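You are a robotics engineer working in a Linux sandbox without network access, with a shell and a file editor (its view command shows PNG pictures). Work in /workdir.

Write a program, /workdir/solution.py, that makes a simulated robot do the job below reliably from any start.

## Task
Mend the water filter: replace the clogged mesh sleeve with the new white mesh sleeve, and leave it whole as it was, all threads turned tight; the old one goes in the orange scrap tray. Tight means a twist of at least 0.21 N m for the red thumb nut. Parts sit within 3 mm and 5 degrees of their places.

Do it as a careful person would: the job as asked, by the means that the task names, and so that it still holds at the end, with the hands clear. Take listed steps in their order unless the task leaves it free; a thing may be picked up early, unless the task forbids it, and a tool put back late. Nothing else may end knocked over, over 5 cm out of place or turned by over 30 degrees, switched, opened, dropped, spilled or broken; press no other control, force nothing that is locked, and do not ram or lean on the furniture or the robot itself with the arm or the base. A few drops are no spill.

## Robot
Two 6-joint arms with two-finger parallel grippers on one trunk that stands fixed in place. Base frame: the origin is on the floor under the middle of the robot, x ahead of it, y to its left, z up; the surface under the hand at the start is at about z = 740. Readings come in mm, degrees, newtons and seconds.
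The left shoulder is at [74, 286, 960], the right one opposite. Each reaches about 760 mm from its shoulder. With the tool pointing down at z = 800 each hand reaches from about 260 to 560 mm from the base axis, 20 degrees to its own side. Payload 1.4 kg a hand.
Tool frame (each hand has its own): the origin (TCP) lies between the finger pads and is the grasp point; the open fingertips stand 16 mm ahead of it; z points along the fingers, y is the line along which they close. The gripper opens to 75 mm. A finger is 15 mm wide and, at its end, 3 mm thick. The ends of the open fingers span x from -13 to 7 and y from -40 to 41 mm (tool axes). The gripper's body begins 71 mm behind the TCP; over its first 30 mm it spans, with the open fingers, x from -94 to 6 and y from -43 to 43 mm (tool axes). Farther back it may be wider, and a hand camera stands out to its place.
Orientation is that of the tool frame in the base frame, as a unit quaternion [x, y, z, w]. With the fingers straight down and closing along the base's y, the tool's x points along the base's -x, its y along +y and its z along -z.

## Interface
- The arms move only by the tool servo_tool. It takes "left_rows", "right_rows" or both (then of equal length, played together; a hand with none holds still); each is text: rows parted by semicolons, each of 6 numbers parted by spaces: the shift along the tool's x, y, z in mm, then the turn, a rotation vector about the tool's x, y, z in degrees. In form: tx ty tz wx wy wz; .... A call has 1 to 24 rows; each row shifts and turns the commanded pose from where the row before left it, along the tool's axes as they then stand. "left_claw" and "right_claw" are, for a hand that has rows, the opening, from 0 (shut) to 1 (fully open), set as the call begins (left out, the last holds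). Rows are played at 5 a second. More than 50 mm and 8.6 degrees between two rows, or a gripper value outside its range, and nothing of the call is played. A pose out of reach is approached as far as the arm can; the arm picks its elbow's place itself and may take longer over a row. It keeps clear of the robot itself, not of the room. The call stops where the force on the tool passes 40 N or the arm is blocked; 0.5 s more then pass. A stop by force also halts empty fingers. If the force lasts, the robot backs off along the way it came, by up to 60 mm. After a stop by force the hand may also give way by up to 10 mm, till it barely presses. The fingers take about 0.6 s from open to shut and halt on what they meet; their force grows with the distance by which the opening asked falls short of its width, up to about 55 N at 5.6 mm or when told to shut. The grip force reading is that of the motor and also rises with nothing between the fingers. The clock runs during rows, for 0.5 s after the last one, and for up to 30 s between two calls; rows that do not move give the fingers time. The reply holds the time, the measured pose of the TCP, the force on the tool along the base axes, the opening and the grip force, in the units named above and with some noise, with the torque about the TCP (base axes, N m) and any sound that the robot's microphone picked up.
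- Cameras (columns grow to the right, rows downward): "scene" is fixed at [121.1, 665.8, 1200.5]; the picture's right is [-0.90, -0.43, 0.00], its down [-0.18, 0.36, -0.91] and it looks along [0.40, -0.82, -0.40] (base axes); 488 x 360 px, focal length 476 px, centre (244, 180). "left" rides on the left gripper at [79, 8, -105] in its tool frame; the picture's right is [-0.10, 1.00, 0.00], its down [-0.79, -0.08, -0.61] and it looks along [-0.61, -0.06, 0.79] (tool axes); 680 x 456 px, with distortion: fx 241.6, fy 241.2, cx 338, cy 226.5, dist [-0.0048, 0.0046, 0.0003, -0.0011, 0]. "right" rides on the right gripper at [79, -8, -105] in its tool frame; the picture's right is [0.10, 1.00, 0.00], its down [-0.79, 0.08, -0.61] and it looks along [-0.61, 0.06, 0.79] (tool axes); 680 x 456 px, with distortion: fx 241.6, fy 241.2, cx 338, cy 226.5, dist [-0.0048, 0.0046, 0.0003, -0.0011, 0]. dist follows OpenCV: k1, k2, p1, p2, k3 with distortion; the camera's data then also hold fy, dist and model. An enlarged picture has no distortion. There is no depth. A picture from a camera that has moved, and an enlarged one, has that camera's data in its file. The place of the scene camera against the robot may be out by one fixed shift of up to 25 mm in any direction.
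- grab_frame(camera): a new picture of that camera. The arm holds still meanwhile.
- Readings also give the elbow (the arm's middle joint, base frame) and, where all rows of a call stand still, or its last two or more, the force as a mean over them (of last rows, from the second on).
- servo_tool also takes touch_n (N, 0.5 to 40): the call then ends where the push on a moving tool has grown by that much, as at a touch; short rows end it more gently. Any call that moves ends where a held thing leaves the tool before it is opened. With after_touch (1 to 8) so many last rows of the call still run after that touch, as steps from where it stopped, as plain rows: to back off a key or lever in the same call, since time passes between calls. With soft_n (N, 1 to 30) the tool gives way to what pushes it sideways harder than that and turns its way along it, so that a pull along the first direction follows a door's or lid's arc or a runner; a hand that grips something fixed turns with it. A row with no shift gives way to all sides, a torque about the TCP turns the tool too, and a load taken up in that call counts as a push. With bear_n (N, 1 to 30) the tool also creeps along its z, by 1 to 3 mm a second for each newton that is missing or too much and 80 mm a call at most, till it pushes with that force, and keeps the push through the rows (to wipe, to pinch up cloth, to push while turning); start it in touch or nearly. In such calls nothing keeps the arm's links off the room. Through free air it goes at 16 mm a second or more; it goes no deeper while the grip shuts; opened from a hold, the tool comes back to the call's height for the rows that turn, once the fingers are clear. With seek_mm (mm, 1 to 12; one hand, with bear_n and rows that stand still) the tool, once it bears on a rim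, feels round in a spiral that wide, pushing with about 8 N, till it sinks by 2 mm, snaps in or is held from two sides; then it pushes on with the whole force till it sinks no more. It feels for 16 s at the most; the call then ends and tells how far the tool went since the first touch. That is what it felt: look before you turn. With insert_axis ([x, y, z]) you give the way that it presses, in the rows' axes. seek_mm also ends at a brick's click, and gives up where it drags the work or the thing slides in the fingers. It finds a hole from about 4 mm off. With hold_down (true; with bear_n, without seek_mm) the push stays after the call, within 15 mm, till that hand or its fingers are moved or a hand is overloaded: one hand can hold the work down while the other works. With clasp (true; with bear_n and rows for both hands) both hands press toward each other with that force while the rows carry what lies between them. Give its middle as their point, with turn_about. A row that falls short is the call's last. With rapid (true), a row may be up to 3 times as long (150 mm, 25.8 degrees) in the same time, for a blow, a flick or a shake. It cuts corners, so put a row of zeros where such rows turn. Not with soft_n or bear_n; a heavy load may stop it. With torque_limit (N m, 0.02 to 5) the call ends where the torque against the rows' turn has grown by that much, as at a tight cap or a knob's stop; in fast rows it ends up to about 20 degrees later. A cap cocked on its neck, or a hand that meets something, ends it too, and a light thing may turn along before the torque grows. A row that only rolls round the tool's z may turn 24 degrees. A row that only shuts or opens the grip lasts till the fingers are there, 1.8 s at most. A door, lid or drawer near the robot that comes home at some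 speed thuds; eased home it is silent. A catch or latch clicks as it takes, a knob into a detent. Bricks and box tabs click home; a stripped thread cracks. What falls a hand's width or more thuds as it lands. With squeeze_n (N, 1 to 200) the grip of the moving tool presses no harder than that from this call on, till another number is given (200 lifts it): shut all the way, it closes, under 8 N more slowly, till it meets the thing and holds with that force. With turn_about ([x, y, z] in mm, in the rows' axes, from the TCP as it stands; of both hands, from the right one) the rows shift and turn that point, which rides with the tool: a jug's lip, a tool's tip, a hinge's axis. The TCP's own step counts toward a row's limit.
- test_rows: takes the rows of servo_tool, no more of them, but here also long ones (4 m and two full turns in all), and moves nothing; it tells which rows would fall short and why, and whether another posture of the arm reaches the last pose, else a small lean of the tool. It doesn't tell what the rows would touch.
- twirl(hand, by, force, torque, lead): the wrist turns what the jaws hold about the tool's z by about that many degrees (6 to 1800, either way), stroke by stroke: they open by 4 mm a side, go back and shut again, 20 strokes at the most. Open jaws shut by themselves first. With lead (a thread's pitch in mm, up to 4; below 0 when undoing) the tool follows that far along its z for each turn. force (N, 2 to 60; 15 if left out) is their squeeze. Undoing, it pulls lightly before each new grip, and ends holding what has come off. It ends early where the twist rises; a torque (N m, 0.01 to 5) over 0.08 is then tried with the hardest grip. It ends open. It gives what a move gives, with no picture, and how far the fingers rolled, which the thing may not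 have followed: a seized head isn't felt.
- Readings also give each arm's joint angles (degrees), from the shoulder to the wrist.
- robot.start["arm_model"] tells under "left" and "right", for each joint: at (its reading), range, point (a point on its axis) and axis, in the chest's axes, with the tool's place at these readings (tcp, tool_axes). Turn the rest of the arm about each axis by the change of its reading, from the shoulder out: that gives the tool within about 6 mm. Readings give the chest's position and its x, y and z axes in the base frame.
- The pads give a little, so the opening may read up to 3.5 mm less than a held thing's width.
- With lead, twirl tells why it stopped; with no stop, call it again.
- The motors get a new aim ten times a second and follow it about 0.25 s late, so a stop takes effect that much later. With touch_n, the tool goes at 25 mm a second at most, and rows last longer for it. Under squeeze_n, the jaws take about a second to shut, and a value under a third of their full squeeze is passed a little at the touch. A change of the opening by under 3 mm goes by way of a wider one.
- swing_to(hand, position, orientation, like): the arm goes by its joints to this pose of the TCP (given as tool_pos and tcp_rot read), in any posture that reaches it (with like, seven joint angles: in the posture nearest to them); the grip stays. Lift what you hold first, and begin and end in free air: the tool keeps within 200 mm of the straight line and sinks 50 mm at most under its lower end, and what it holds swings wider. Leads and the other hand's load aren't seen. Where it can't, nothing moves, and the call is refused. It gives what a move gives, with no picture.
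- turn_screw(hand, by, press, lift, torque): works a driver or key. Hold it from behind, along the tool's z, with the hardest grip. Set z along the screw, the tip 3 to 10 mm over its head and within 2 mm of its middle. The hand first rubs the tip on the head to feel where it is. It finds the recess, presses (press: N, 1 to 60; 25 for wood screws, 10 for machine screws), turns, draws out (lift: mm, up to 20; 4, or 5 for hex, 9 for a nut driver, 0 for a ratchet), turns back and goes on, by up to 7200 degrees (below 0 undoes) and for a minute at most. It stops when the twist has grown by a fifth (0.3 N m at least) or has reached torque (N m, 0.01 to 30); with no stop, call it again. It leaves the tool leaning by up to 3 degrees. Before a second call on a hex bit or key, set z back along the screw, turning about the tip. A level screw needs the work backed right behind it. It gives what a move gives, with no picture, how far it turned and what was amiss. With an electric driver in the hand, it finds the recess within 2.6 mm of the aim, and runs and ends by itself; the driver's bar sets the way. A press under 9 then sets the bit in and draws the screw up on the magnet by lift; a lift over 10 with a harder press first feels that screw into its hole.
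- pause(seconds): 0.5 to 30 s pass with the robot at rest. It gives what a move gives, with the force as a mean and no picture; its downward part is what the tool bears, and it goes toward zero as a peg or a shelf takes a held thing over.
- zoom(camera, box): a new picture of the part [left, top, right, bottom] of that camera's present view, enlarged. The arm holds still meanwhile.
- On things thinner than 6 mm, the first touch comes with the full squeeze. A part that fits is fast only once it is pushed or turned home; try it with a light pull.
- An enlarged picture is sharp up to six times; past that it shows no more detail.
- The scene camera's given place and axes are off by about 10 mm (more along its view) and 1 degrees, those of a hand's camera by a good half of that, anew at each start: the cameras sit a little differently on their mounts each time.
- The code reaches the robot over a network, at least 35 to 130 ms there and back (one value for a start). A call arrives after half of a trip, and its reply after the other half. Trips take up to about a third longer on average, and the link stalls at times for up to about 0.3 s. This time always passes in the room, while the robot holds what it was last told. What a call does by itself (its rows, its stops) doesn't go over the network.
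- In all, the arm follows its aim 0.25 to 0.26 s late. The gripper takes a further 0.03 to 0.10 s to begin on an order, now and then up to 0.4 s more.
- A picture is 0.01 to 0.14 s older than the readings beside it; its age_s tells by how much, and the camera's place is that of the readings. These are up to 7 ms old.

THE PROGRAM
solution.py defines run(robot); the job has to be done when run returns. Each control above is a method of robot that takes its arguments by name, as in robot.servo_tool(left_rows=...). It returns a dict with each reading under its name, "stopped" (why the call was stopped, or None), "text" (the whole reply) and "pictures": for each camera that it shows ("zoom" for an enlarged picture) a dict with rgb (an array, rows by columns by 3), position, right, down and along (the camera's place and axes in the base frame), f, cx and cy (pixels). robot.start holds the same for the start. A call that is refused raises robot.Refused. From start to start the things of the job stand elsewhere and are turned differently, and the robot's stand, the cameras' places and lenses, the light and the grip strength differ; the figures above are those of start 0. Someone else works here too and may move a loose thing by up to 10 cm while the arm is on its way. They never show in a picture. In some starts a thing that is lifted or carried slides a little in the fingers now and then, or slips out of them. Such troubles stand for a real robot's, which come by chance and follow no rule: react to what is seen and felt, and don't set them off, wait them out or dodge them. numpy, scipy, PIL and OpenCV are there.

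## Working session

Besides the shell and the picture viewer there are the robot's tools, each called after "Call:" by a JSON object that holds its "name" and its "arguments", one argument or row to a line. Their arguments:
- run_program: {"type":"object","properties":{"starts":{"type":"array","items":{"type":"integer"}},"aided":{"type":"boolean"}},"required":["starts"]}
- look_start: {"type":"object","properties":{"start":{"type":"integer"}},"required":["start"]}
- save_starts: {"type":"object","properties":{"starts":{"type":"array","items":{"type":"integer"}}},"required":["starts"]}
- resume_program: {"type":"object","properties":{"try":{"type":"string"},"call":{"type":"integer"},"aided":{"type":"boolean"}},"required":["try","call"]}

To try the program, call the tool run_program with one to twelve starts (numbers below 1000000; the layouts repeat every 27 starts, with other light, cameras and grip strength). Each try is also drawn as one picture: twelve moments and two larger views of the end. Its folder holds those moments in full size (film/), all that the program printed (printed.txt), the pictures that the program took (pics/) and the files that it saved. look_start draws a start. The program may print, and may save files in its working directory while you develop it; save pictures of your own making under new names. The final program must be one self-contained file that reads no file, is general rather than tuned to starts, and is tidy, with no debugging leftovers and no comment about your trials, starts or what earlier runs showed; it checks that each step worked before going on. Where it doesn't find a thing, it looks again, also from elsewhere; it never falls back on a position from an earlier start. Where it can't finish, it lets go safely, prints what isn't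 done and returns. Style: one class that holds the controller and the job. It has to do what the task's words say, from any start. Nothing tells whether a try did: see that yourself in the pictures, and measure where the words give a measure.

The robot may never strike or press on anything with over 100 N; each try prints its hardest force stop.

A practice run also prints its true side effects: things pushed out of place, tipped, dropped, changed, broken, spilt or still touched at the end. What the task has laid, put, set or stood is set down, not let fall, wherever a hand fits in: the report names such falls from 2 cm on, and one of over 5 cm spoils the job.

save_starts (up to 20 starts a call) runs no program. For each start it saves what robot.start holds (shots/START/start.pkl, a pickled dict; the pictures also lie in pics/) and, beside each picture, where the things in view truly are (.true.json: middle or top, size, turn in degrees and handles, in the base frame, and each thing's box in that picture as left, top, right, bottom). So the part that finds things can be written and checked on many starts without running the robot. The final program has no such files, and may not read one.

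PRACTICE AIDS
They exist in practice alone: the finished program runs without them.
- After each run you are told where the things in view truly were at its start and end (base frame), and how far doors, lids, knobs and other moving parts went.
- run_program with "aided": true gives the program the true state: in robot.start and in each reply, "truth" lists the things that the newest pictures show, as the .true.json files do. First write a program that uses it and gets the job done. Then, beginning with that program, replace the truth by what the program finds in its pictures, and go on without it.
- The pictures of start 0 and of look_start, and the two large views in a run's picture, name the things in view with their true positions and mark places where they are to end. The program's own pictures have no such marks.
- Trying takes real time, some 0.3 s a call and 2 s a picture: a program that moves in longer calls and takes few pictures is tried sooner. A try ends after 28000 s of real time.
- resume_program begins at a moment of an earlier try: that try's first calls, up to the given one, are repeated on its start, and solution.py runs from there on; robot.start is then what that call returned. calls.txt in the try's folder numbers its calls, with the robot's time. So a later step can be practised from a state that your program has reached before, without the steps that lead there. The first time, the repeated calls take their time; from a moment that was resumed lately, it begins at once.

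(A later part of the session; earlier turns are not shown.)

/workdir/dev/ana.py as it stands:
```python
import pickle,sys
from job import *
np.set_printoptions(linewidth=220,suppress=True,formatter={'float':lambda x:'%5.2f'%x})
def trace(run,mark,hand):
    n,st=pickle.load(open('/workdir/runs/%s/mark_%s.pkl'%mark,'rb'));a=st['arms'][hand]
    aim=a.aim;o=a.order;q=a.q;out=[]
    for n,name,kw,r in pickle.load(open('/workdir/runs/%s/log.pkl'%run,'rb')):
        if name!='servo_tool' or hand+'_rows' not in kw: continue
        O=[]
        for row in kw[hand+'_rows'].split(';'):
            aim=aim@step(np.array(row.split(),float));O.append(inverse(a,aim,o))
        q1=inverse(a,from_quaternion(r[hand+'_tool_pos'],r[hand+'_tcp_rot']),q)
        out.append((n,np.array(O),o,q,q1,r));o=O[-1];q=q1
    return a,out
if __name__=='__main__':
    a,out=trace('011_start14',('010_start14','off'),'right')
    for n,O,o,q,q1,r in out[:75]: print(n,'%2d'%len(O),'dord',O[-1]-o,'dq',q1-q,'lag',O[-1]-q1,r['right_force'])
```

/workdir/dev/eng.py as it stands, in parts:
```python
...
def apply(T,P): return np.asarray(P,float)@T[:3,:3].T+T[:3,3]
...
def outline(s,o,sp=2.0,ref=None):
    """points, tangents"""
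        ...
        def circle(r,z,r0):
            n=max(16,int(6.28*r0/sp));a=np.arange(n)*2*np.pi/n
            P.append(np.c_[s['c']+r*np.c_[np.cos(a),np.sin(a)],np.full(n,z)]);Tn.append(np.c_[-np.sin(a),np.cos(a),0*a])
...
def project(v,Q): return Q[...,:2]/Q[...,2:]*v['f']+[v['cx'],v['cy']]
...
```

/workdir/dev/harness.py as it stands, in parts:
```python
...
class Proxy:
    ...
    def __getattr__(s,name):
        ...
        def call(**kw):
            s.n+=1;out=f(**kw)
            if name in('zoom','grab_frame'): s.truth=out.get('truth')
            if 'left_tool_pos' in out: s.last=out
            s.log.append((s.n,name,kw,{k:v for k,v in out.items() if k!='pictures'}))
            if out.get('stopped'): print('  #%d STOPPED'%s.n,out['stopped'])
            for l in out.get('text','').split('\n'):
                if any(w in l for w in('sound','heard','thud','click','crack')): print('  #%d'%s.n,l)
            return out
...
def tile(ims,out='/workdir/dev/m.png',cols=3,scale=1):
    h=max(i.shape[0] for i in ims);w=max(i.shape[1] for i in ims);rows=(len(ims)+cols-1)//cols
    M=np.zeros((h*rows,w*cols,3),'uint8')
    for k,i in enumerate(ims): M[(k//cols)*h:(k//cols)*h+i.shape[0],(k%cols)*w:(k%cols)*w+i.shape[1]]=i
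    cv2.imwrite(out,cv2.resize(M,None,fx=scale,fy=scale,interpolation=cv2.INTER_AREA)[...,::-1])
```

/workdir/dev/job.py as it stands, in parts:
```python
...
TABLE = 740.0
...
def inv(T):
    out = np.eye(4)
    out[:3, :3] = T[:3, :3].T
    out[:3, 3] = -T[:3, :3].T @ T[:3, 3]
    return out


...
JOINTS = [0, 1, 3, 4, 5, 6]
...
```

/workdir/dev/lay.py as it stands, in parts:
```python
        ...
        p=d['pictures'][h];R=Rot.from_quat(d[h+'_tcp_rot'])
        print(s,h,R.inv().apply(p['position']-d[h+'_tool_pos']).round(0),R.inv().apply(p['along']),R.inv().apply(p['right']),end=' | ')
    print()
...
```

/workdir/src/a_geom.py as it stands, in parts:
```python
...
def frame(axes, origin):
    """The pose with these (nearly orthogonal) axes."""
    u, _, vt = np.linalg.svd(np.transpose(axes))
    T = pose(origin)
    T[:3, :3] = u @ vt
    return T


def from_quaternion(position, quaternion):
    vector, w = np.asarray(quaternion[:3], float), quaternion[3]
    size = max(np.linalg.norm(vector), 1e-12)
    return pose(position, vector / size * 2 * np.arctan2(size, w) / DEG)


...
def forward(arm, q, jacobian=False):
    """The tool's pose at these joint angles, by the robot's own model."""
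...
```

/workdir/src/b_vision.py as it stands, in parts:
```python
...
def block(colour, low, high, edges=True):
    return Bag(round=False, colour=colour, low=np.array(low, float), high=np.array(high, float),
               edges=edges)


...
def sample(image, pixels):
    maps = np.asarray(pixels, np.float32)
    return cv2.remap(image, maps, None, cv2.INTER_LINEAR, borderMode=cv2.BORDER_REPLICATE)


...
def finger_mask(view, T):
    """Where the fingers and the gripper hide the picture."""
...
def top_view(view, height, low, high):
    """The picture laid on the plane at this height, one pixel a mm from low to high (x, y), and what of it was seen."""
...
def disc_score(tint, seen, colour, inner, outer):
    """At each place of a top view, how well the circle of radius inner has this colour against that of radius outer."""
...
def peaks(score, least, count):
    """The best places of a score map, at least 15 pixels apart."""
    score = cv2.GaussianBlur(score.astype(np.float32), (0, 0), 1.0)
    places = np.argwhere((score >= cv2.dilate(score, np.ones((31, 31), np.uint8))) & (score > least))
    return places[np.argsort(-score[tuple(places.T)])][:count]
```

```bash
cd /workdir/dev; export OMP_NUM_THREADS=1; python3 - <<'E'
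from ana import *
a,out=trace('011_start14',('010_start14','off'),'right')
p=None
for n,O,o,q,q1,r in out[:48]:
    J=np.array(r['right_joint angles'])[JOINTS]
    if p is not None: print(n,'dord',O[-1]-o,'dJ',J-p,'J-q',J-q1,'lagJ',O[-1]-J,'cart lag',forward(a,O[-1])[:3,3]-r['right_tool_pos'],r['right_tool_pos'],r['right_elbow'])
    p=J
E
```

```text
132 dord [ 0.93 -6.57 12.76 -27.64 13.64 115.38] dJ [ 0.40 -6.60 11.60 -26.90 13.40 114.50] J-q [-0.04  0.08 -0.18  0.09 -0.11  0.08] lagJ [ 0.27 -0.81  0.27 -0.42  0.73  0.71] cart lag [ 1.74  1.70  4.51] [387.9, -70.5, 844.7] [192.5, -210.3, 1183.0]
133 dord [ 0.01 -0.02  0.02  0.05  0.76  2.82] dJ [ 0.00 -0.10  0.20  0.00  0.90  2.80] J-q [-0.04  0.09 -0.17  0.11 -0.10 -0.01] lagJ [ 0.28 -0.73  0.09 -0.37  0.58  0.73] cart lag [ 1.93  2.29  4.58] [387.6, -71.1, 844.6] [192.5, -210.3, 1183.0]
134 dord [ 0.00 -0.00  0.00 -0.40  0.00  0.00] dJ [ 0.00  0.00  0.00  0.00  0.00  0.00] J-q [-0.04  0.05 -0.14  0.11 -0.10 -0.02] lagJ [ 0.28 -0.73  0.09 -0.76  0.58  0.73] cart lag [ 3.22  3.13  4.76] [387.7, -71.0, 844.5] [192.5, -210.3, 1183.0]
135 dord [-0.00 -0.00  0.00 -0.31 -0.00  0.00] dJ [ 0.00  0.00  0.00 -0.20  0.10  0.20] J-q [-0.03 -0.01  0.09 -0.13 -0.06 -0.03] lagJ [ 0.28 -0.73  0.09 -0.88  0.48  0.53] cart lag [ 3.42  3.37  4.33] [388.6, -70.5, 845.0] [192.5, -210.3, 1183.0]
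137 dord [ 0.23  2.44 -1.99  2.20 -0.84  0.07] dJ [ 0.20  0.90 -1.50  1.50 -0.10  0.20] J-q [ 0.02 -0.04 -0.08  0.02 -0.08 -0.01] lagJ [ 0.31  0.81 -0.40 -0.18 -0.26  0.40] cart lag [-0.45  4.02 -3.14] [388.0, -69.2, 844.3] [196.5, -209.1, 1183.1]
138 dord [-0.00  0.00  1.17 -1.26 -0.00 -0.00] dJ [ 0.00  0.10  0.10 -0.40  0.00  0.00] J-q [-0.03  0.00 -0.04  0.04  0.05  0.07] lagJ [ 0.31  0.71  0.67 -1.04 -0.26  0.40] cart lag [-2.47  1.83 -7.29] [388.7, -67.9, 843.7] [196.4, -205.3, 1183.9]
139 dord [ 0.00 -0.00  0.00 -0.28  0.75 -0.00] dJ [ 0.10  0.20  0.00 -0.10  0.20  0.00] J-q [ 0.07  0.02 -0.10  0.10  0.03 -0.05] lagJ [ 0.21  0.51  0.67 -1.22  0.29  0.40] cart lag [-0.55  1.21 -5.88] [389.0, -68.4, 842.2] [196.4, -205.3, 1183.9]
140 dord [-0.00  0.00 -0.00 -0.29 -0.77  0.00] dJ [ 0.00  0.00  0.10 -0.50 -0.20  0.10] J-q [-0.00 -0.02 -0.02 -0.04 -0.05 -0.01] lagJ [ 0.21  0.51  0.57 -1.01 -0.28  0.30] cart lag [-1.40  2.25 -5.45] [389.6, -66.9, 841.9] [196.4, -205.3, 1183.9]
141 dord [ 0.00 -0.00  0.00 -0.00  0.97  0.00] dJ [ 0.00  0.00  0.40 -0.50  0.30 -0.10] J-q [-0.05  0.06 -0.06  0.06 -0.09 -0.11] lagJ [ 0.21  0.51  0.17 -0.51  0.39  0.40] cart lag [-0.30  0.45 -4.28] [390.1, -67.4, 840.6] [196.4, -205.3, 1183.9]
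143 dord [-0.56 -1.86 -1.24  1.85 -1.03 -1.06] dJ [-0.30 -0.20 -0.60  1.40 -0.40 -0.60] J-q [ 0.00  0.02 -0.08  0.11 -0.05 -0.07] lagJ [-0.05 -1.15 -0.47 -0.06 -0.25 -0.06] cart lag [ 4.06  3.18  9.95] [389.3, -69.9, 844.0] [197.0, -208.7, 1182.6]
144 dord [-0.00  0.00  0.00 -0.84 -0.48  0.00] dJ [-0.10 -0.20 -0.20 -0.10 -0.50 -0.20] J-q [-0.04  0.04 -0.06  0.08 -0.10 -0.13] lagJ [ 0.05 -0.95 -0.26 -0.80 -0.23  0.14] cart lag [ 4.96  4.53  7.70] [390.6, -68.1, 846.5] [196.6, -209.7, 1181.0]
145 dord [ 0.50  0.00  1.17 -0.82  1.38  0.90] dJ [ 0.30  0.00  0.30 -0.70  0.50  0.30] J-q [ 0.01  0.07 -0.09  0.04 -0.01  0.08] lagJ [ 0.25 -0.95  0.61 -0.92  0.65  0.74] cart lag [ 1.71  1.94  3.83] [391.0, -67.1, 845.3] [196.5, -209.5, 1182.2]
146 dord [-0.00 -0.00  0.00  1.93  0.04  0.00] dJ [ 0.00 -0.10  0.10  1.00  0.30  0.20] J-q [-0.00 -0.02  0.02 -0.04  0.03 -0.07] lagJ [ 0.25 -0.85  0.51  0.01  0.39  0.54] cart lag [-1.50  0.02  3.54] [387.5, -69.9, 845.3] [196.5, -209.5, 1182.2]
147 dord [ 0.00  0.00 -0.00 -1.09 -0.91 -0.00] dJ [ 0.00  0.00  0.00 -0.20 -0.30  0.10] J-q [-0.00 -0.04 -0.03  0.06  0.01  0.01] lagJ [ 0.25 -0.85  0.50 -0.89 -0.22  0.44] cart lag [ 0.54  3.61  4.10] [387.8, -68.7, 845.0] [196.5, -209.5, 1182.2]
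148 dord [-0.00  0.00 -0.00 -0.59  0.80  0.00] dJ [ 0.00  0.00  0.20 -0.50  0.10  0.00] J-q [ 0.03  0.02  0.06 -0.07 -0.00  0.05] lagJ [ 0.25 -0.85  0.30 -0.98  0.49  0.44] cart lag [ 2.77  3.02  4.09] [389.0, -68.6, 845.0] [196.5, -209.5, 1182.2]
149 dord [ 0.00 -0.00  0.00 -0.34  0.00  0.00] dJ [ 0.10 -0.10  0.20 -0.50  0.30  0.00] J-q [-0.03  0.02 -0.07  0.06  0.00 -0.06] lagJ [ 0.15 -0.75  0.11 -0.83  0.19  0.44] cart lag [ 3.38  3.04  4.86] [389.6, -67.8, 844.3] [194.5, -210.0, 1181.8]
151 dord [-0.50  1.92 -1.22  1.16 -0.80 -0.48] dJ [-0.30  0.10 -0.20  0.30 -0.30  0.00] J-q [-0.06 -0.08  0.10 -0.10 -0.04 -0.07] lagJ [-0.05  1.07 -0.91  0.04 -0.31 -0.04] cart lag [ 2.38  1.82 -3.21] [390.1, -68.8, 844.5] [194.0, -209.9, 1183.0]
152 dord [-0.00 -0.00  0.00 -0.45 -0.24  0.00] dJ [ 0.10  0.30 -0.10  0.00 -0.10 -0.20] J-q [ 0.08  0.07 -0.05  0.03  0.03 -0.02] lagJ [-0.15  0.77 -0.81 -0.41 -0.45  0.16] cart lag [ 3.69  3.46 -1.93] [390.0, -68.8, 843.3] [193.8, -211.6, 1182.4]
153 dord [ 0.00  0.00 -0.00 -0.23 -0.16 -0.00] dJ [ 0.00  0.00  0.00 -0.30  0.00  0.00] J-q [ 0.06  0.07 -0.00 -0.05  0.06 -0.01] lagJ [-0.15  0.77 -0.81 -0.34 -0.62  0.16] cart lag [ 3.33  3.59 -2.07] [390.9, -68.0, 843.5] [197.7, -207.8, 1180.8]
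154 dord [-0.00 -0.00  0.00  1.25 -0.11  0.00] dJ [ 0.00  0.10 -0.10  0.70  0.00  0.00] J-q [ 0.08  0.10 -0.05  0.04  0.05 -0.01] lagJ [-0.15  0.67 -0.71  0.21 -0.73  0.16] cart lag [ 0.61  2.40 -1.87] [389.0, -69.5, 843.2] [197.7, -210.5, 1180.2]
155 dord [ 0.00  0.00 -0.00 -1.08 -0.17  0.00] dJ [-0.10  0.00 -0.10  0.00 -0.40  0.00] J-q [-0.02 -0.05  0.15 -0.10  0.01 -0.05] lagJ [-0.05  0.67 -0.61 -0.87 -0.50  0.16] cart lag [ 4.06  3.97 -2.04] [389.1, -68.1, 843.5] [197.7, -210.5, 1180.2]
156 dord [-0.00  0.00 -0.00 -0.33  1.10 -0.00] dJ [ 0.00  0.10 -0.10 -0.70  0.20  0.00] J-q [ 0.01  0.02  0.00  0.07  0.05  0.01] lagJ [-0.05  0.57 -0.51 -0.50  0.40  0.16] cart lag [ 3.85  0.81 -1.87] [392.3, -66.8, 843.2] [195.9, -205.8, 1181.3]
157 dord [ 0.00 -0.00 -0.00  1.70  0.00  0.00] dJ [ 0.00  0.00  0.00  0.70  0.10  0.00] J-q [ 0.02  0.05 -0.07  0.05  0.06  0.01] lagJ [-0.05  0.57 -0.51  0.50  0.30  0.16] cart lag [ 0.51 -1.02 -1.82] [389.6, -69.0, 843.0] [195.9, -205.8, 1181.3]
158 dord [-0.00  1.47  2.28 -3.47 -0.00 -0.00] dJ [ 0.10  0.10  0.30 -0.40  0.00  0.00] J-q [ 0.02  0.05 -0.06  0.04  0.05  0.02] lagJ [-0.15  1.94  1.47 -2.57  0.30  0.15] cart lag [-0.78 -2.69 -18.87] [389.0, -68.6, 841.1] [195.9, -205.8, 1181.3]
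159 dord [ 0.02 -3.20 -2.56  3.33  0.56  0.09] dJ [ 0.00 -0.30 -0.40  0.80  0.00  0.10] J-q [ 0.00 -0.02  0.04 -0.04 -0.03  0.01] lagJ [-0.13 -0.96 -0.69 -0.04  0.87  0.14] cart lag [ 6.79  0.71  9.23] [388.8, -68.8, 844.7] [195.2, -207.2, 1181.9]
160 dord [ 0.00  0.00  1.17 -1.26  0.34 -0.00] dJ [-0.10 -0.10  0.10 -0.40  0.50  0.00] J-q [-0.02 -0.02  0.08 -0.02  0.06  0.00] lagJ [-0.03 -0.86  0.38 -0.90  0.70  0.14] cart lag [ 3.86 -0.39  3.99] [391.1, -69.3, 845.1] [196.3, -210.5, 1180.8]
161 dord [-0.00  0.00 -0.00 -0.27 -0.00 -0.00] dJ [ 0.00 -0.10  0.20 -0.50  0.00  0.00] J-q [-0.04  0.09 -0.08  0.10  0.01 -0.01] lagJ [-0.03 -0.76  0.18 -0.67  0.70  0.14] cart lag [ 4.03 -0.24  4.14] [391.9, -68.8, 845.0] [192.5, -206.9, 1181.0]
162 dord [-0.00  2.75  1.62 -2.37 -0.00 -0.00] dJ [ 0.00  1.00  1.90 -3.00  0.00  0.00] J-q [ 0.03  0.11 -0.10  0.11 -0.03 -0.05] lagJ [-0.03  0.99 -0.10 -0.04  0.70  0.14] cart lag [-0.32 -2.45 -6.63] [391.6, -69.7, 830.8] [194.5, -206.4, 1178.2]
163 dord [ 0.15 -3.09 -2.24  3.69 -0.88  0.34] dJ [ 0.20 -1.20 -2.10  3.10 -0.10  0.10] J-q [ 0.01  0.05 -0.07  0.02  0.07  0.06] lagJ [-0.08 -0.90 -0.24  0.55 -0.08  0.38] cart lag [ 0.89  0.49  6.94] [391.7, -67.1, 847.0] [193.2, -208.6, 1179.2]
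164 dord [ 0.00 -0.00  1.17 -1.26  0.00  0.00] dJ [-0.10 -0.10  0.30 -0.10  0.00  0.00] J-q [-0.00  0.03 -0.11  0.08  0.11  0.03] lagJ [ 0.02 -0.80  0.64 -0.61 -0.08  0.38] cart lag [ 0.39  0.69  3.04] [391.0, -68.1, 846.1] [194.7, -208.5, 1184.4]
165 dord [-0.00  0.00  0.29 -0.22 -0.00 -0.00] dJ [ 0.10  0.00  0.70 -0.20  0.00  0.00] J-q [ 0.01  0.02  0.11 -0.03 -0.01 -0.07] lagJ [-0.08 -0.80  0.22 -0.63 -0.08  0.38] cart lag [ 2.07  1.37  3.95] [388.7, -69.2, 844.0] [194.7, -208.5, 1184.4]
166 dord [ 0.00 -0.00  0.00 -0.32  0.76  0.00] dJ [-0.10  0.00 -0.10  0.00  0.20  0.10] J-q [-0.02 -0.06  0.09 -0.12 -0.02  0.01] lagJ [ 0.02 -0.80  0.32 -0.95  0.47  0.28] cart lag [ 3.84  1.22  4.12] [389.3, -70.1, 843.8] [194.7, -208.5, 1184.4]
167 dord [-0.00  0.00 -0.00 -0.33 -0.94 -0.00] dJ [ 0.00  0.00  0.00 -0.40 -0.20  0.00] J-q [-0.05  0.01 -0.04 -0.02 -0.02 -0.04] lagJ [ 0.02 -0.80  0.32 -0.87 -0.27  0.28] cart lag [ 2.64  2.75  4.31] [390.1, -68.6, 843.8] [194.7, -208.5, 1184.4]
168 dord [ 0.00  0.00 -0.00  0.00  0.87  0.00] dJ [ 0.00  0.00  0.00  0.00  0.20 -0.10] J-q [ 0.02  0.02 -0.03 -0.01 -0.06 -0.04] lagJ [ 0.02 -0.80  0.32 -0.87  0.40  0.38] cart lag [ 3.27  1.66  4.10] [390.9, -69.6, 843.9] [194.7, -208.5, 1184.4]
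169 dord [ 0.00  0.00 -0.00  1.76 -0.98  0.00] dJ [ 0.00 -0.10  0.10  0.90 -0.20  0.00] J-q [ 0.03 -0.10  0.07 -0.06  0.11  0.05] lagJ [ 0.02 -0.70  0.22 -0.02 -0.38  0.38] cart lag [-0.64  1.34  4.13] [387.0, -71.1, 843.7] [194.7, -208.5, 1184.4]
170 dord [-0.00  2.90  1.41 -2.86 -0.00 -0.00] dJ [-0.10  0.30  0.30 -0.20  0.00  0.00] J-q [-0.05  0.03  0.06 -0.08 -0.03 -0.05] lagJ [ 0.12  1.90  1.33 -2.68 -0.38  0.38] cart lag [-1.92  1.05 -18.22] [386.1, -72.3, 841.3] [195.8, -212.8, 1180.7]
171 dord [ 0.39 -2.61 -3.33  3.41  0.77  0.15] dJ [ 0.20 -0.10 -1.30  0.80  0.00  0.10] J-q [ 0.02 -0.01  0.01 -0.07  0.01  0.04] lagJ [ 0.30 -0.61 -0.70 -0.07  0.39  0.43] cart lag [ 4.00  4.47  7.14] [388.9, -69.1, 846.8] [197.0, -209.0, 1181.5]
172 dord [ 0.00  1.71  1.17 -1.26  0.00  0.00] dJ [ 0.10  0.20  0.10 -0.40  0.20  0.00] J-q [-0.05  0.06 -0.05 -0.01  0.00  0.01] lagJ [ 0.20  0.90  0.37 -0.93  0.19  0.43] cart lag [-0.35  0.80 -7.65] [389.2, -68.2, 845.3] [197.0, -209.0, 1181.5]
173 dord [-0.00 -0.00  0.00 -0.42  0.28 -0.00] dJ [ 0.00  0.10  0.30 -0.70  0.10  0.00] J-q [-0.03  0.07 -0.04 -0.00 -0.01  0.04] lagJ [ 0.20  0.80  0.07 -0.65  0.37  0.43] cart lag [ 0.40  0.95 -5.84] [390.4, -68.0, 843.5] [196.1, -208.7, 1181.0]
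174 dord [-0.00  0.00 -0.00 -0.16 -0.85 -0.00] dJ [ 0.00  0.00  0.00  0.00 -0.20  0.00] J-q [-0.04  0.00 -0.02 -0.03 -0.07  0.01] lagJ [ 0.20  0.80  0.07 -0.81 -0.28  0.43] cart lag [-0.06  2.96 -5.42] [390.0, -67.6, 843.2] [196.1, -208.7, 1181.0]
175 dord [ 0.00  0.00 -0.00 -0.19  0.84  0.00] dJ [ 0.10  0.00  0.00 -0.30  0.30  0.00] J-q [ 0.02 -0.01 -0.00 -0.04 -0.00  0.02] lagJ [ 0.10  0.80  0.07 -0.70  0.26  0.43] cart lag [ 0.70  1.00 -5.50] [391.3, -67.2, 843.2] [196.1, -208.7, 1181.0]
176 dord [ 0.00 -0.00  0.00  1.67 -0.72 -0.00] dJ [ 0.00  0.20  0.10  0.70 -0.30  0.00] J-q [ 0.03  0.05 -0.05  0.09  0.02 -0.03] lagJ [ 0.10  0.60 -0.03  0.27 -0.16  0.43] cart lag [-2.86  0.01 -3.92] [387.8, -68.5, 841.6] [193.8, -210.2, 1184.1]
177 dord [ 0.00 -0.00  0.00 -1.40  0.79  0.00] dJ [ 0.00  0.10 -0.10 -0.10  0.20  0.00] J-q [ 0.03 -0.04  0.04 -0.10  0.00 -0.01] lagJ [ 0.10  0.50  0.07 -1.03  0.43  0.43] cart lag [ 2.67  1.78 -3.44] [388.5, -68.8, 841.1] [193.8, -210.2, 1184.1]
178 dord [-0.00  1.66  1.56 -1.79 -0.00 -0.00] dJ [-0.10  0.80  1.40 -2.60  0.10  0.00] J-q [-0.02  0.02  0.01  0.04  0.02  0.05] lagJ [ 0.20  1.35  0.23 -0.22  0.33  0.42] cart lag [-3.60 -1.72 -10.14] [390.1, -68.5, 830.5] [199.5, -208.0, 1179.6]
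179 dord [-0.68 -3.60 -2.35  3.40 -1.28 -1.20] dJ [-0.20 -1.60 -1.00  2.10 -0.40 -0.40] J-q [ 0.05 -0.00  0.01 -0.06  0.04  0.01] lagJ [-0.28 -0.64 -1.12  1.08 -0.54 -0.38] cart lag [ 3.04  1.50  8.98] [390.6, -69.3, 845.0] [194.4, -211.5, 1182.7]
180 dord [ 0.00  0.00 -0.00  0.00 -0.15  0.00] dJ [-0.10  0.00 -0.30  0.60 -0.10 -0.20] J-q [-0.05 -0.01 -0.05  0.05 -0.08 -0.07] lagJ [-0.18 -0.64 -0.82  0.48 -0.59 -0.18] cart lag [ 3.30  2.35  8.10] [390.1, -69.8, 845.9] [194.4, -211.5, 1182.7]
181 dord [ 0.00  1.71 -0.00 -1.26  0.00  0.90] dJ [ 0.10  0.20  0.00 -0.50 -0.20  0.20] J-q [ 0.06  0.10  0.00 -0.03  0.06 -0.01] lagJ [-0.28  0.87 -0.82 -0.28 -0.39  0.52] cart lag [ 3.68  2.19 -2.92] [391.1, -67.9, 845.6] [196.3, -208.9, 1182.3]
```

```bash
cd /workdir/dev; export OMP_NUM_THREADS=1; cat > sur.py <<'E'
from harness import *
def start_view(n,h):
    s=pickle.load(open(f'/workdir/shots/{n}/start.pkl','rb'));p=s['pictures'][h]
    v=Bag(rgb=p['rgb'],smooth=cv2.GaussianBlur(p['rgb'].astype('f'),(0,0),.7),f=p['f'],centre=np.array([p['cx'],p['cy']])-.5,size=np.array([680,456]),opening=75,camera=frame([p['right'],p['down'],p['along']],p['position']))
    v.hidden=finger_mask(v,inv(v.camera)@from_quaternion(s[h+'_tool_pos'],s[h+'_tcp_rot']))
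    v.hidden=cv2.dilate(v.hidden,np.ones((15,15),'uint8'))
    return v
low,high=np.array([120,-420]),np.array([660,420])
def bare(view):
    tint,seen=top_view(view,TABLE,low,high)
    tint=cv2.GaussianBlur(tint,(0,0),1.5)
    rough=np.linalg.norm(np.dstack([cv2.Sobel(tint,-1,1,0),cv2.Sobel(tint,-1,0,1)]),axis=2)/8
    smooth=seen&(rough<0.02)
    usual=np.median(tint[80:400,170:670][smooth[80:400,170:670]],0)
    off=tint-usual
    return smooth&(off[...,0]>-0.6)&(np.abs(off[...,1:]).max(2)<0.14),tint
if __name__=='__main__':
    ims=[]
    for n in map(int,sys.argv[1:]):
        v=start_view(n,'right');b,t=bare(v)
        g=np.clip(np.exp(np.dstack([t[...,0]+t[...,1]/2+t[...,2]/3,t[...,0]-t[...,1]/2+t[...,2]/3,t[...,0]-2*t[...,2]/3]))-25,0,255).astype('uint8')
        d=cv2.distanceTransform(b.astype('uint8'),cv2.DIST_L2,5)
        g[~b]=g[~b]//2+np.array([60,0,0],'uint8');g[d>45,1]=g[d>45,1]//2+128
        t,seen=top_view(v,TABLE+72,low,high)
        sc=(disc_score(t,seen,'white',21,15)+disc_score(t,seen,'white',21,26))/2
        for p in peaks(sc,0.15,4):
            cv2.circle(g,(int(p[1]),int(p[0])),23,(0,0,255),2);cv2.putText(g,'%.2f'%sc[tuple(p)],(int(p[1])+25,int(p[0])),0,.7,(255,255,0),2)
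        cv2.putText(g,str(n),(10,30),0,1,(255,255,0),2);ims.append(g)
    tile(ims,cols=3,scale=.6)
E
python3 sur.py 0 1 2 3 4 5 6 7 8 9 10 11
```

```text
(no output)
```

View /workdir/dev/m.png

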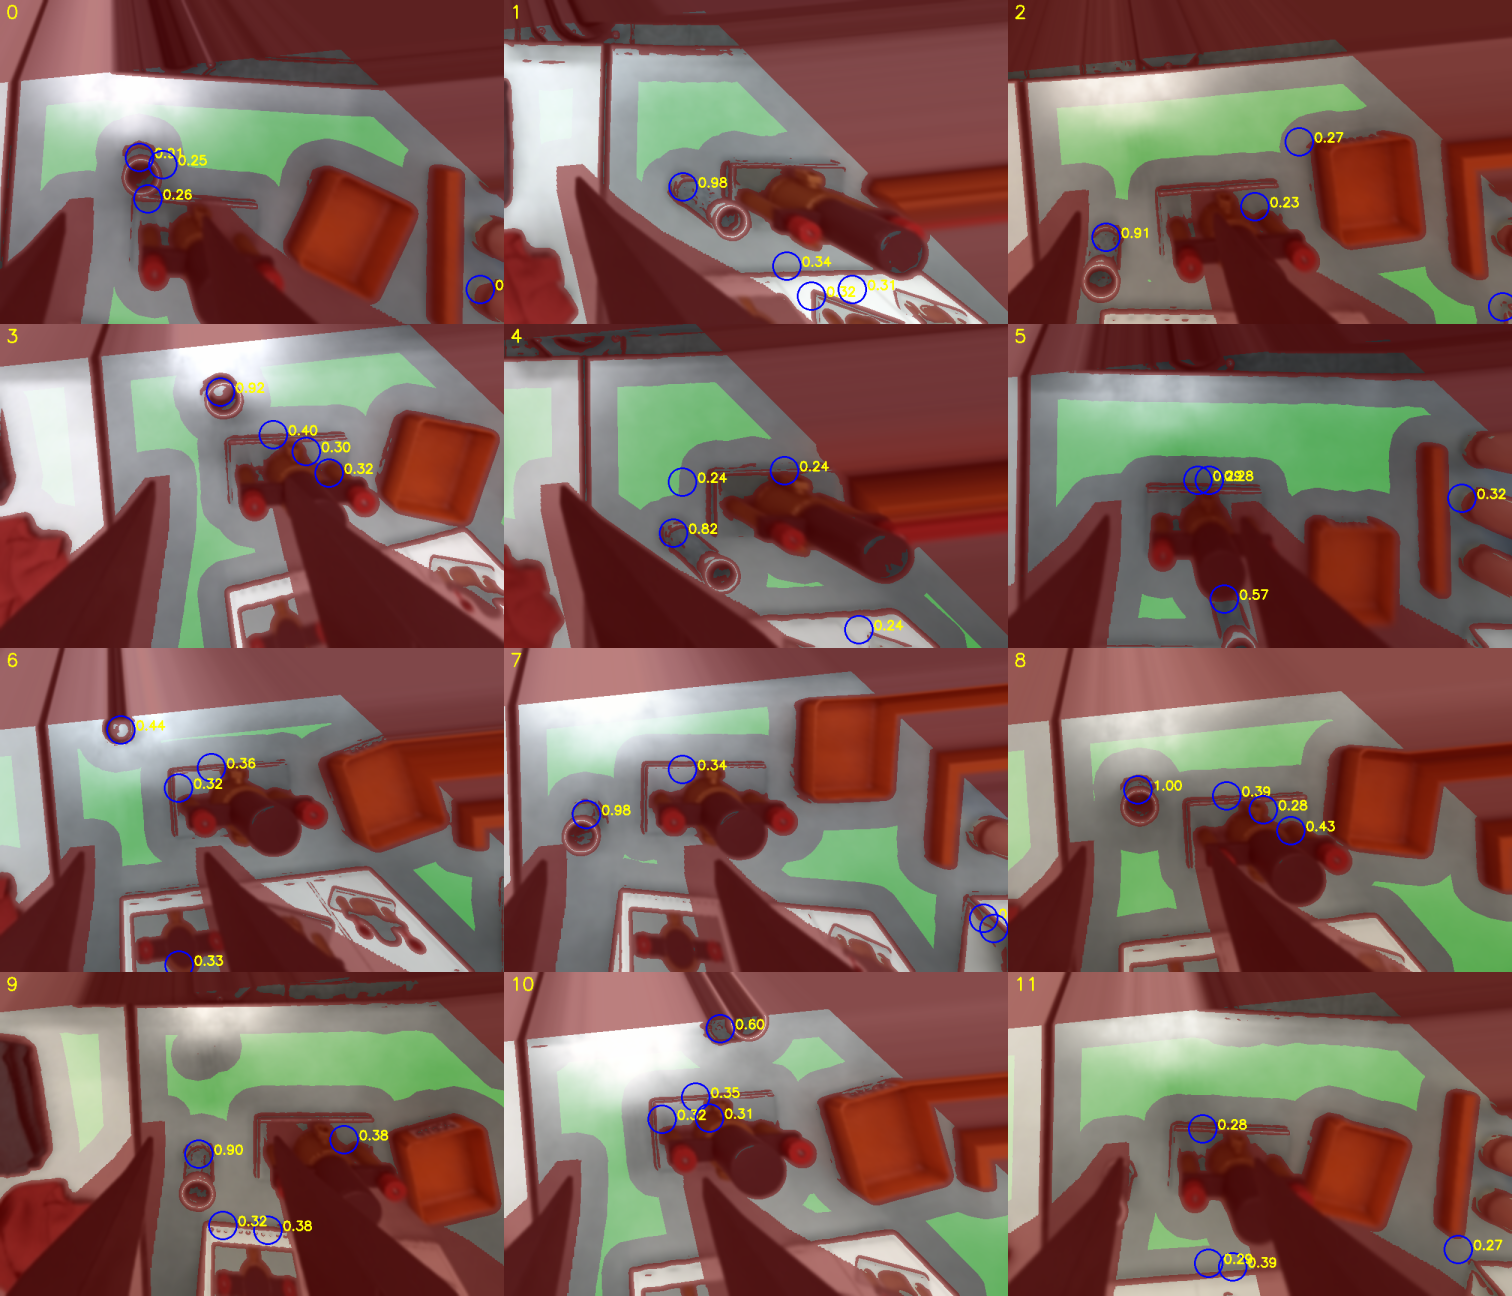

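```bash
cd /workdir/dev; export OMP_NUM_THREADS=1; python3 - <<'E'
from harness import *
ims=[]
for n in (14,16,3,5,9,20):
    s=pickle.load(open(f'/workdir/shots/{n}/start.pkl','rb'));p=s['pictures']['scene']
    v=Bag(f=p['f']*1.4,centre=np.array([p['cx'],p['cy']])*1.4);C=frame([p['right'],p['down'],p['along']],p['position'])
    im=cv2.resize(p['rgb'],None,fx=1.4,fy=1.4,interpolation=cv2.INTER_CUBIC)
    e=outline(block('black',(-100,-400,815),(140,400,872)),None,8)
    P=apply(inv(C),e[:,:3])
    for u in project(v,P[P[:,2]>50]): cv2.circle(im,tuple(int(x) for x in u),1,(255,255,0),-1)
    ims.append(im);print(n,p['position'])
tile(ims,cols=3,scale=.8)
E
```

```text
14 [-397.1 1108.3 1663.4]
16 [ 252.9  676.7 1354.3]
3 [ 146.1  146.3 1702.9]
5 [ 289.9 -650.2 1303.6]
9 [ 195.2 -426.5 1324.1]
20 [ 315.7  -86.7 1649. ]
```

View /workdir/dev/m.png

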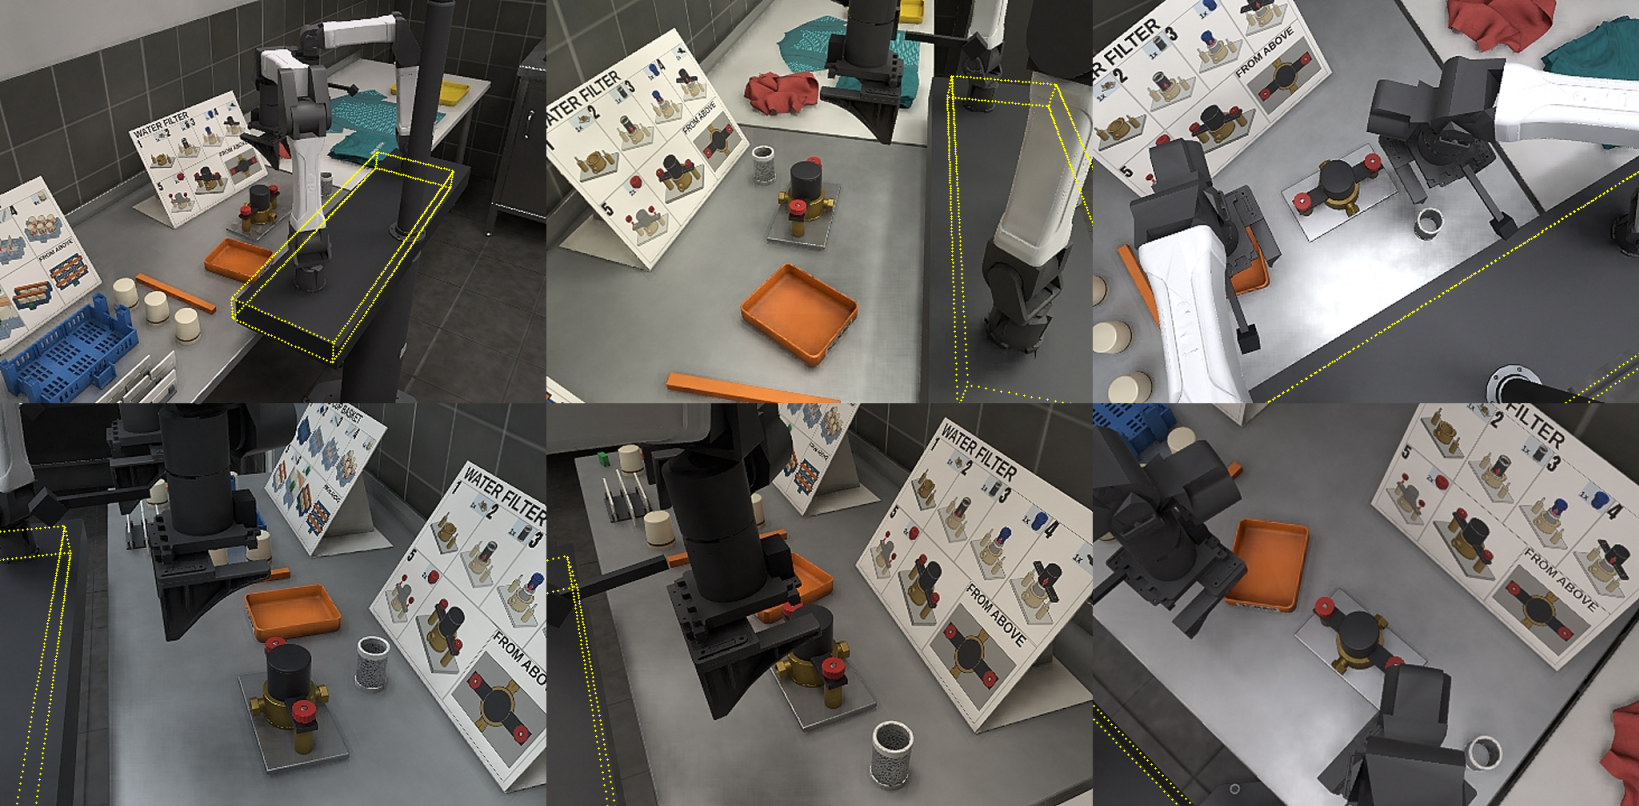

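```bash
cd /workdir/dev; export OMP_NUM_THREADS=1; python3 - <<'E'
from harness import *
X=np.arange(120,200,2.);Z=np.arange(800,930,3.);tot=np.zeros((len(X),len(Z)))
for n in list(range(29)):
    s=pickle.load(open(f'/workdir/shots/{n}/start.pkl','rb'));p=s['pictures']['scene']
    v=Bag(f=p['f'],centre=np.array([p['cx'],p['cy']]));C=frame([p['right'],p['down'],p['along']],p['position'])
    g=cv2.GaussianBlur(np.log(p['rgb'].mean(2).astype('f')+25),(0,0),1.5);y=np.arange(-350,350,10.)
    for i,x in enumerate(X):
        for k,z in enumerate(Z):
            u=[project(v,apply(inv(C),np.c_[0*y+x+d,y,0*y+z])) for d in(-3,3)]
            ok=(u[0]>0).all(1)&(u[0]<[487,359]).all(1)
            tot[i,k]+=(np.clip(sample(g,u[1][None])[0]-sample(g,u[0][None])[0],-.2,.2)*ok).sum()
for k in range(0,len(Z),3): print(Z[k],X[tot[:,k].argmax()],tot[:,k].max().round(1))
ims=[]
for n in (14,16,3,5):
    s=pickle.load(open(f'/workdir/shots/{n}/start.pkl','rb'));p=s['pictures']['scene']
    v=Bag(f=p['f']*1.4,centre=np.array([p['cx'],p['cy']])*1.4);C=frame([p['right'],p['down'],p['along']],p['position'])
    im=cv2.resize(p['rgb'],None,fx=1.4,fy=1.4,interpolation=cv2.INTER_CUBIC)
    im=np.clip((im/255.)**.6*255,0,255).astype('uint8')
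    e=outline(block('black',(-110,-430,833),(162,430,893)),None,8)
    P=apply(inv(C),e[:,:3])
    for u in project(v,P[P[:,2]>50]): cv2.circle(im,tuple(int(x) for x in u),1,(255,255,0),-1)
    ims.append(im)
tile(ims,cols=2,scale=.9)
E
```

```text
800.0 184.0 66.2
809.0 182.0 70.4
818.0 180.0 78.9
827.0 180.0 84.2
836.0 182.0 72.6
845.0 182.0 72.6
854.0 198.0 71.4
863.0 190.0 59.8
872.0 192.0 58.8
881.0 194.0 65.3
890.0 194.0 68.4
899.0 196.0 68.0
908.0 198.0 66.0
917.0 198.0 64.1
926.0 198.0 64.4
```

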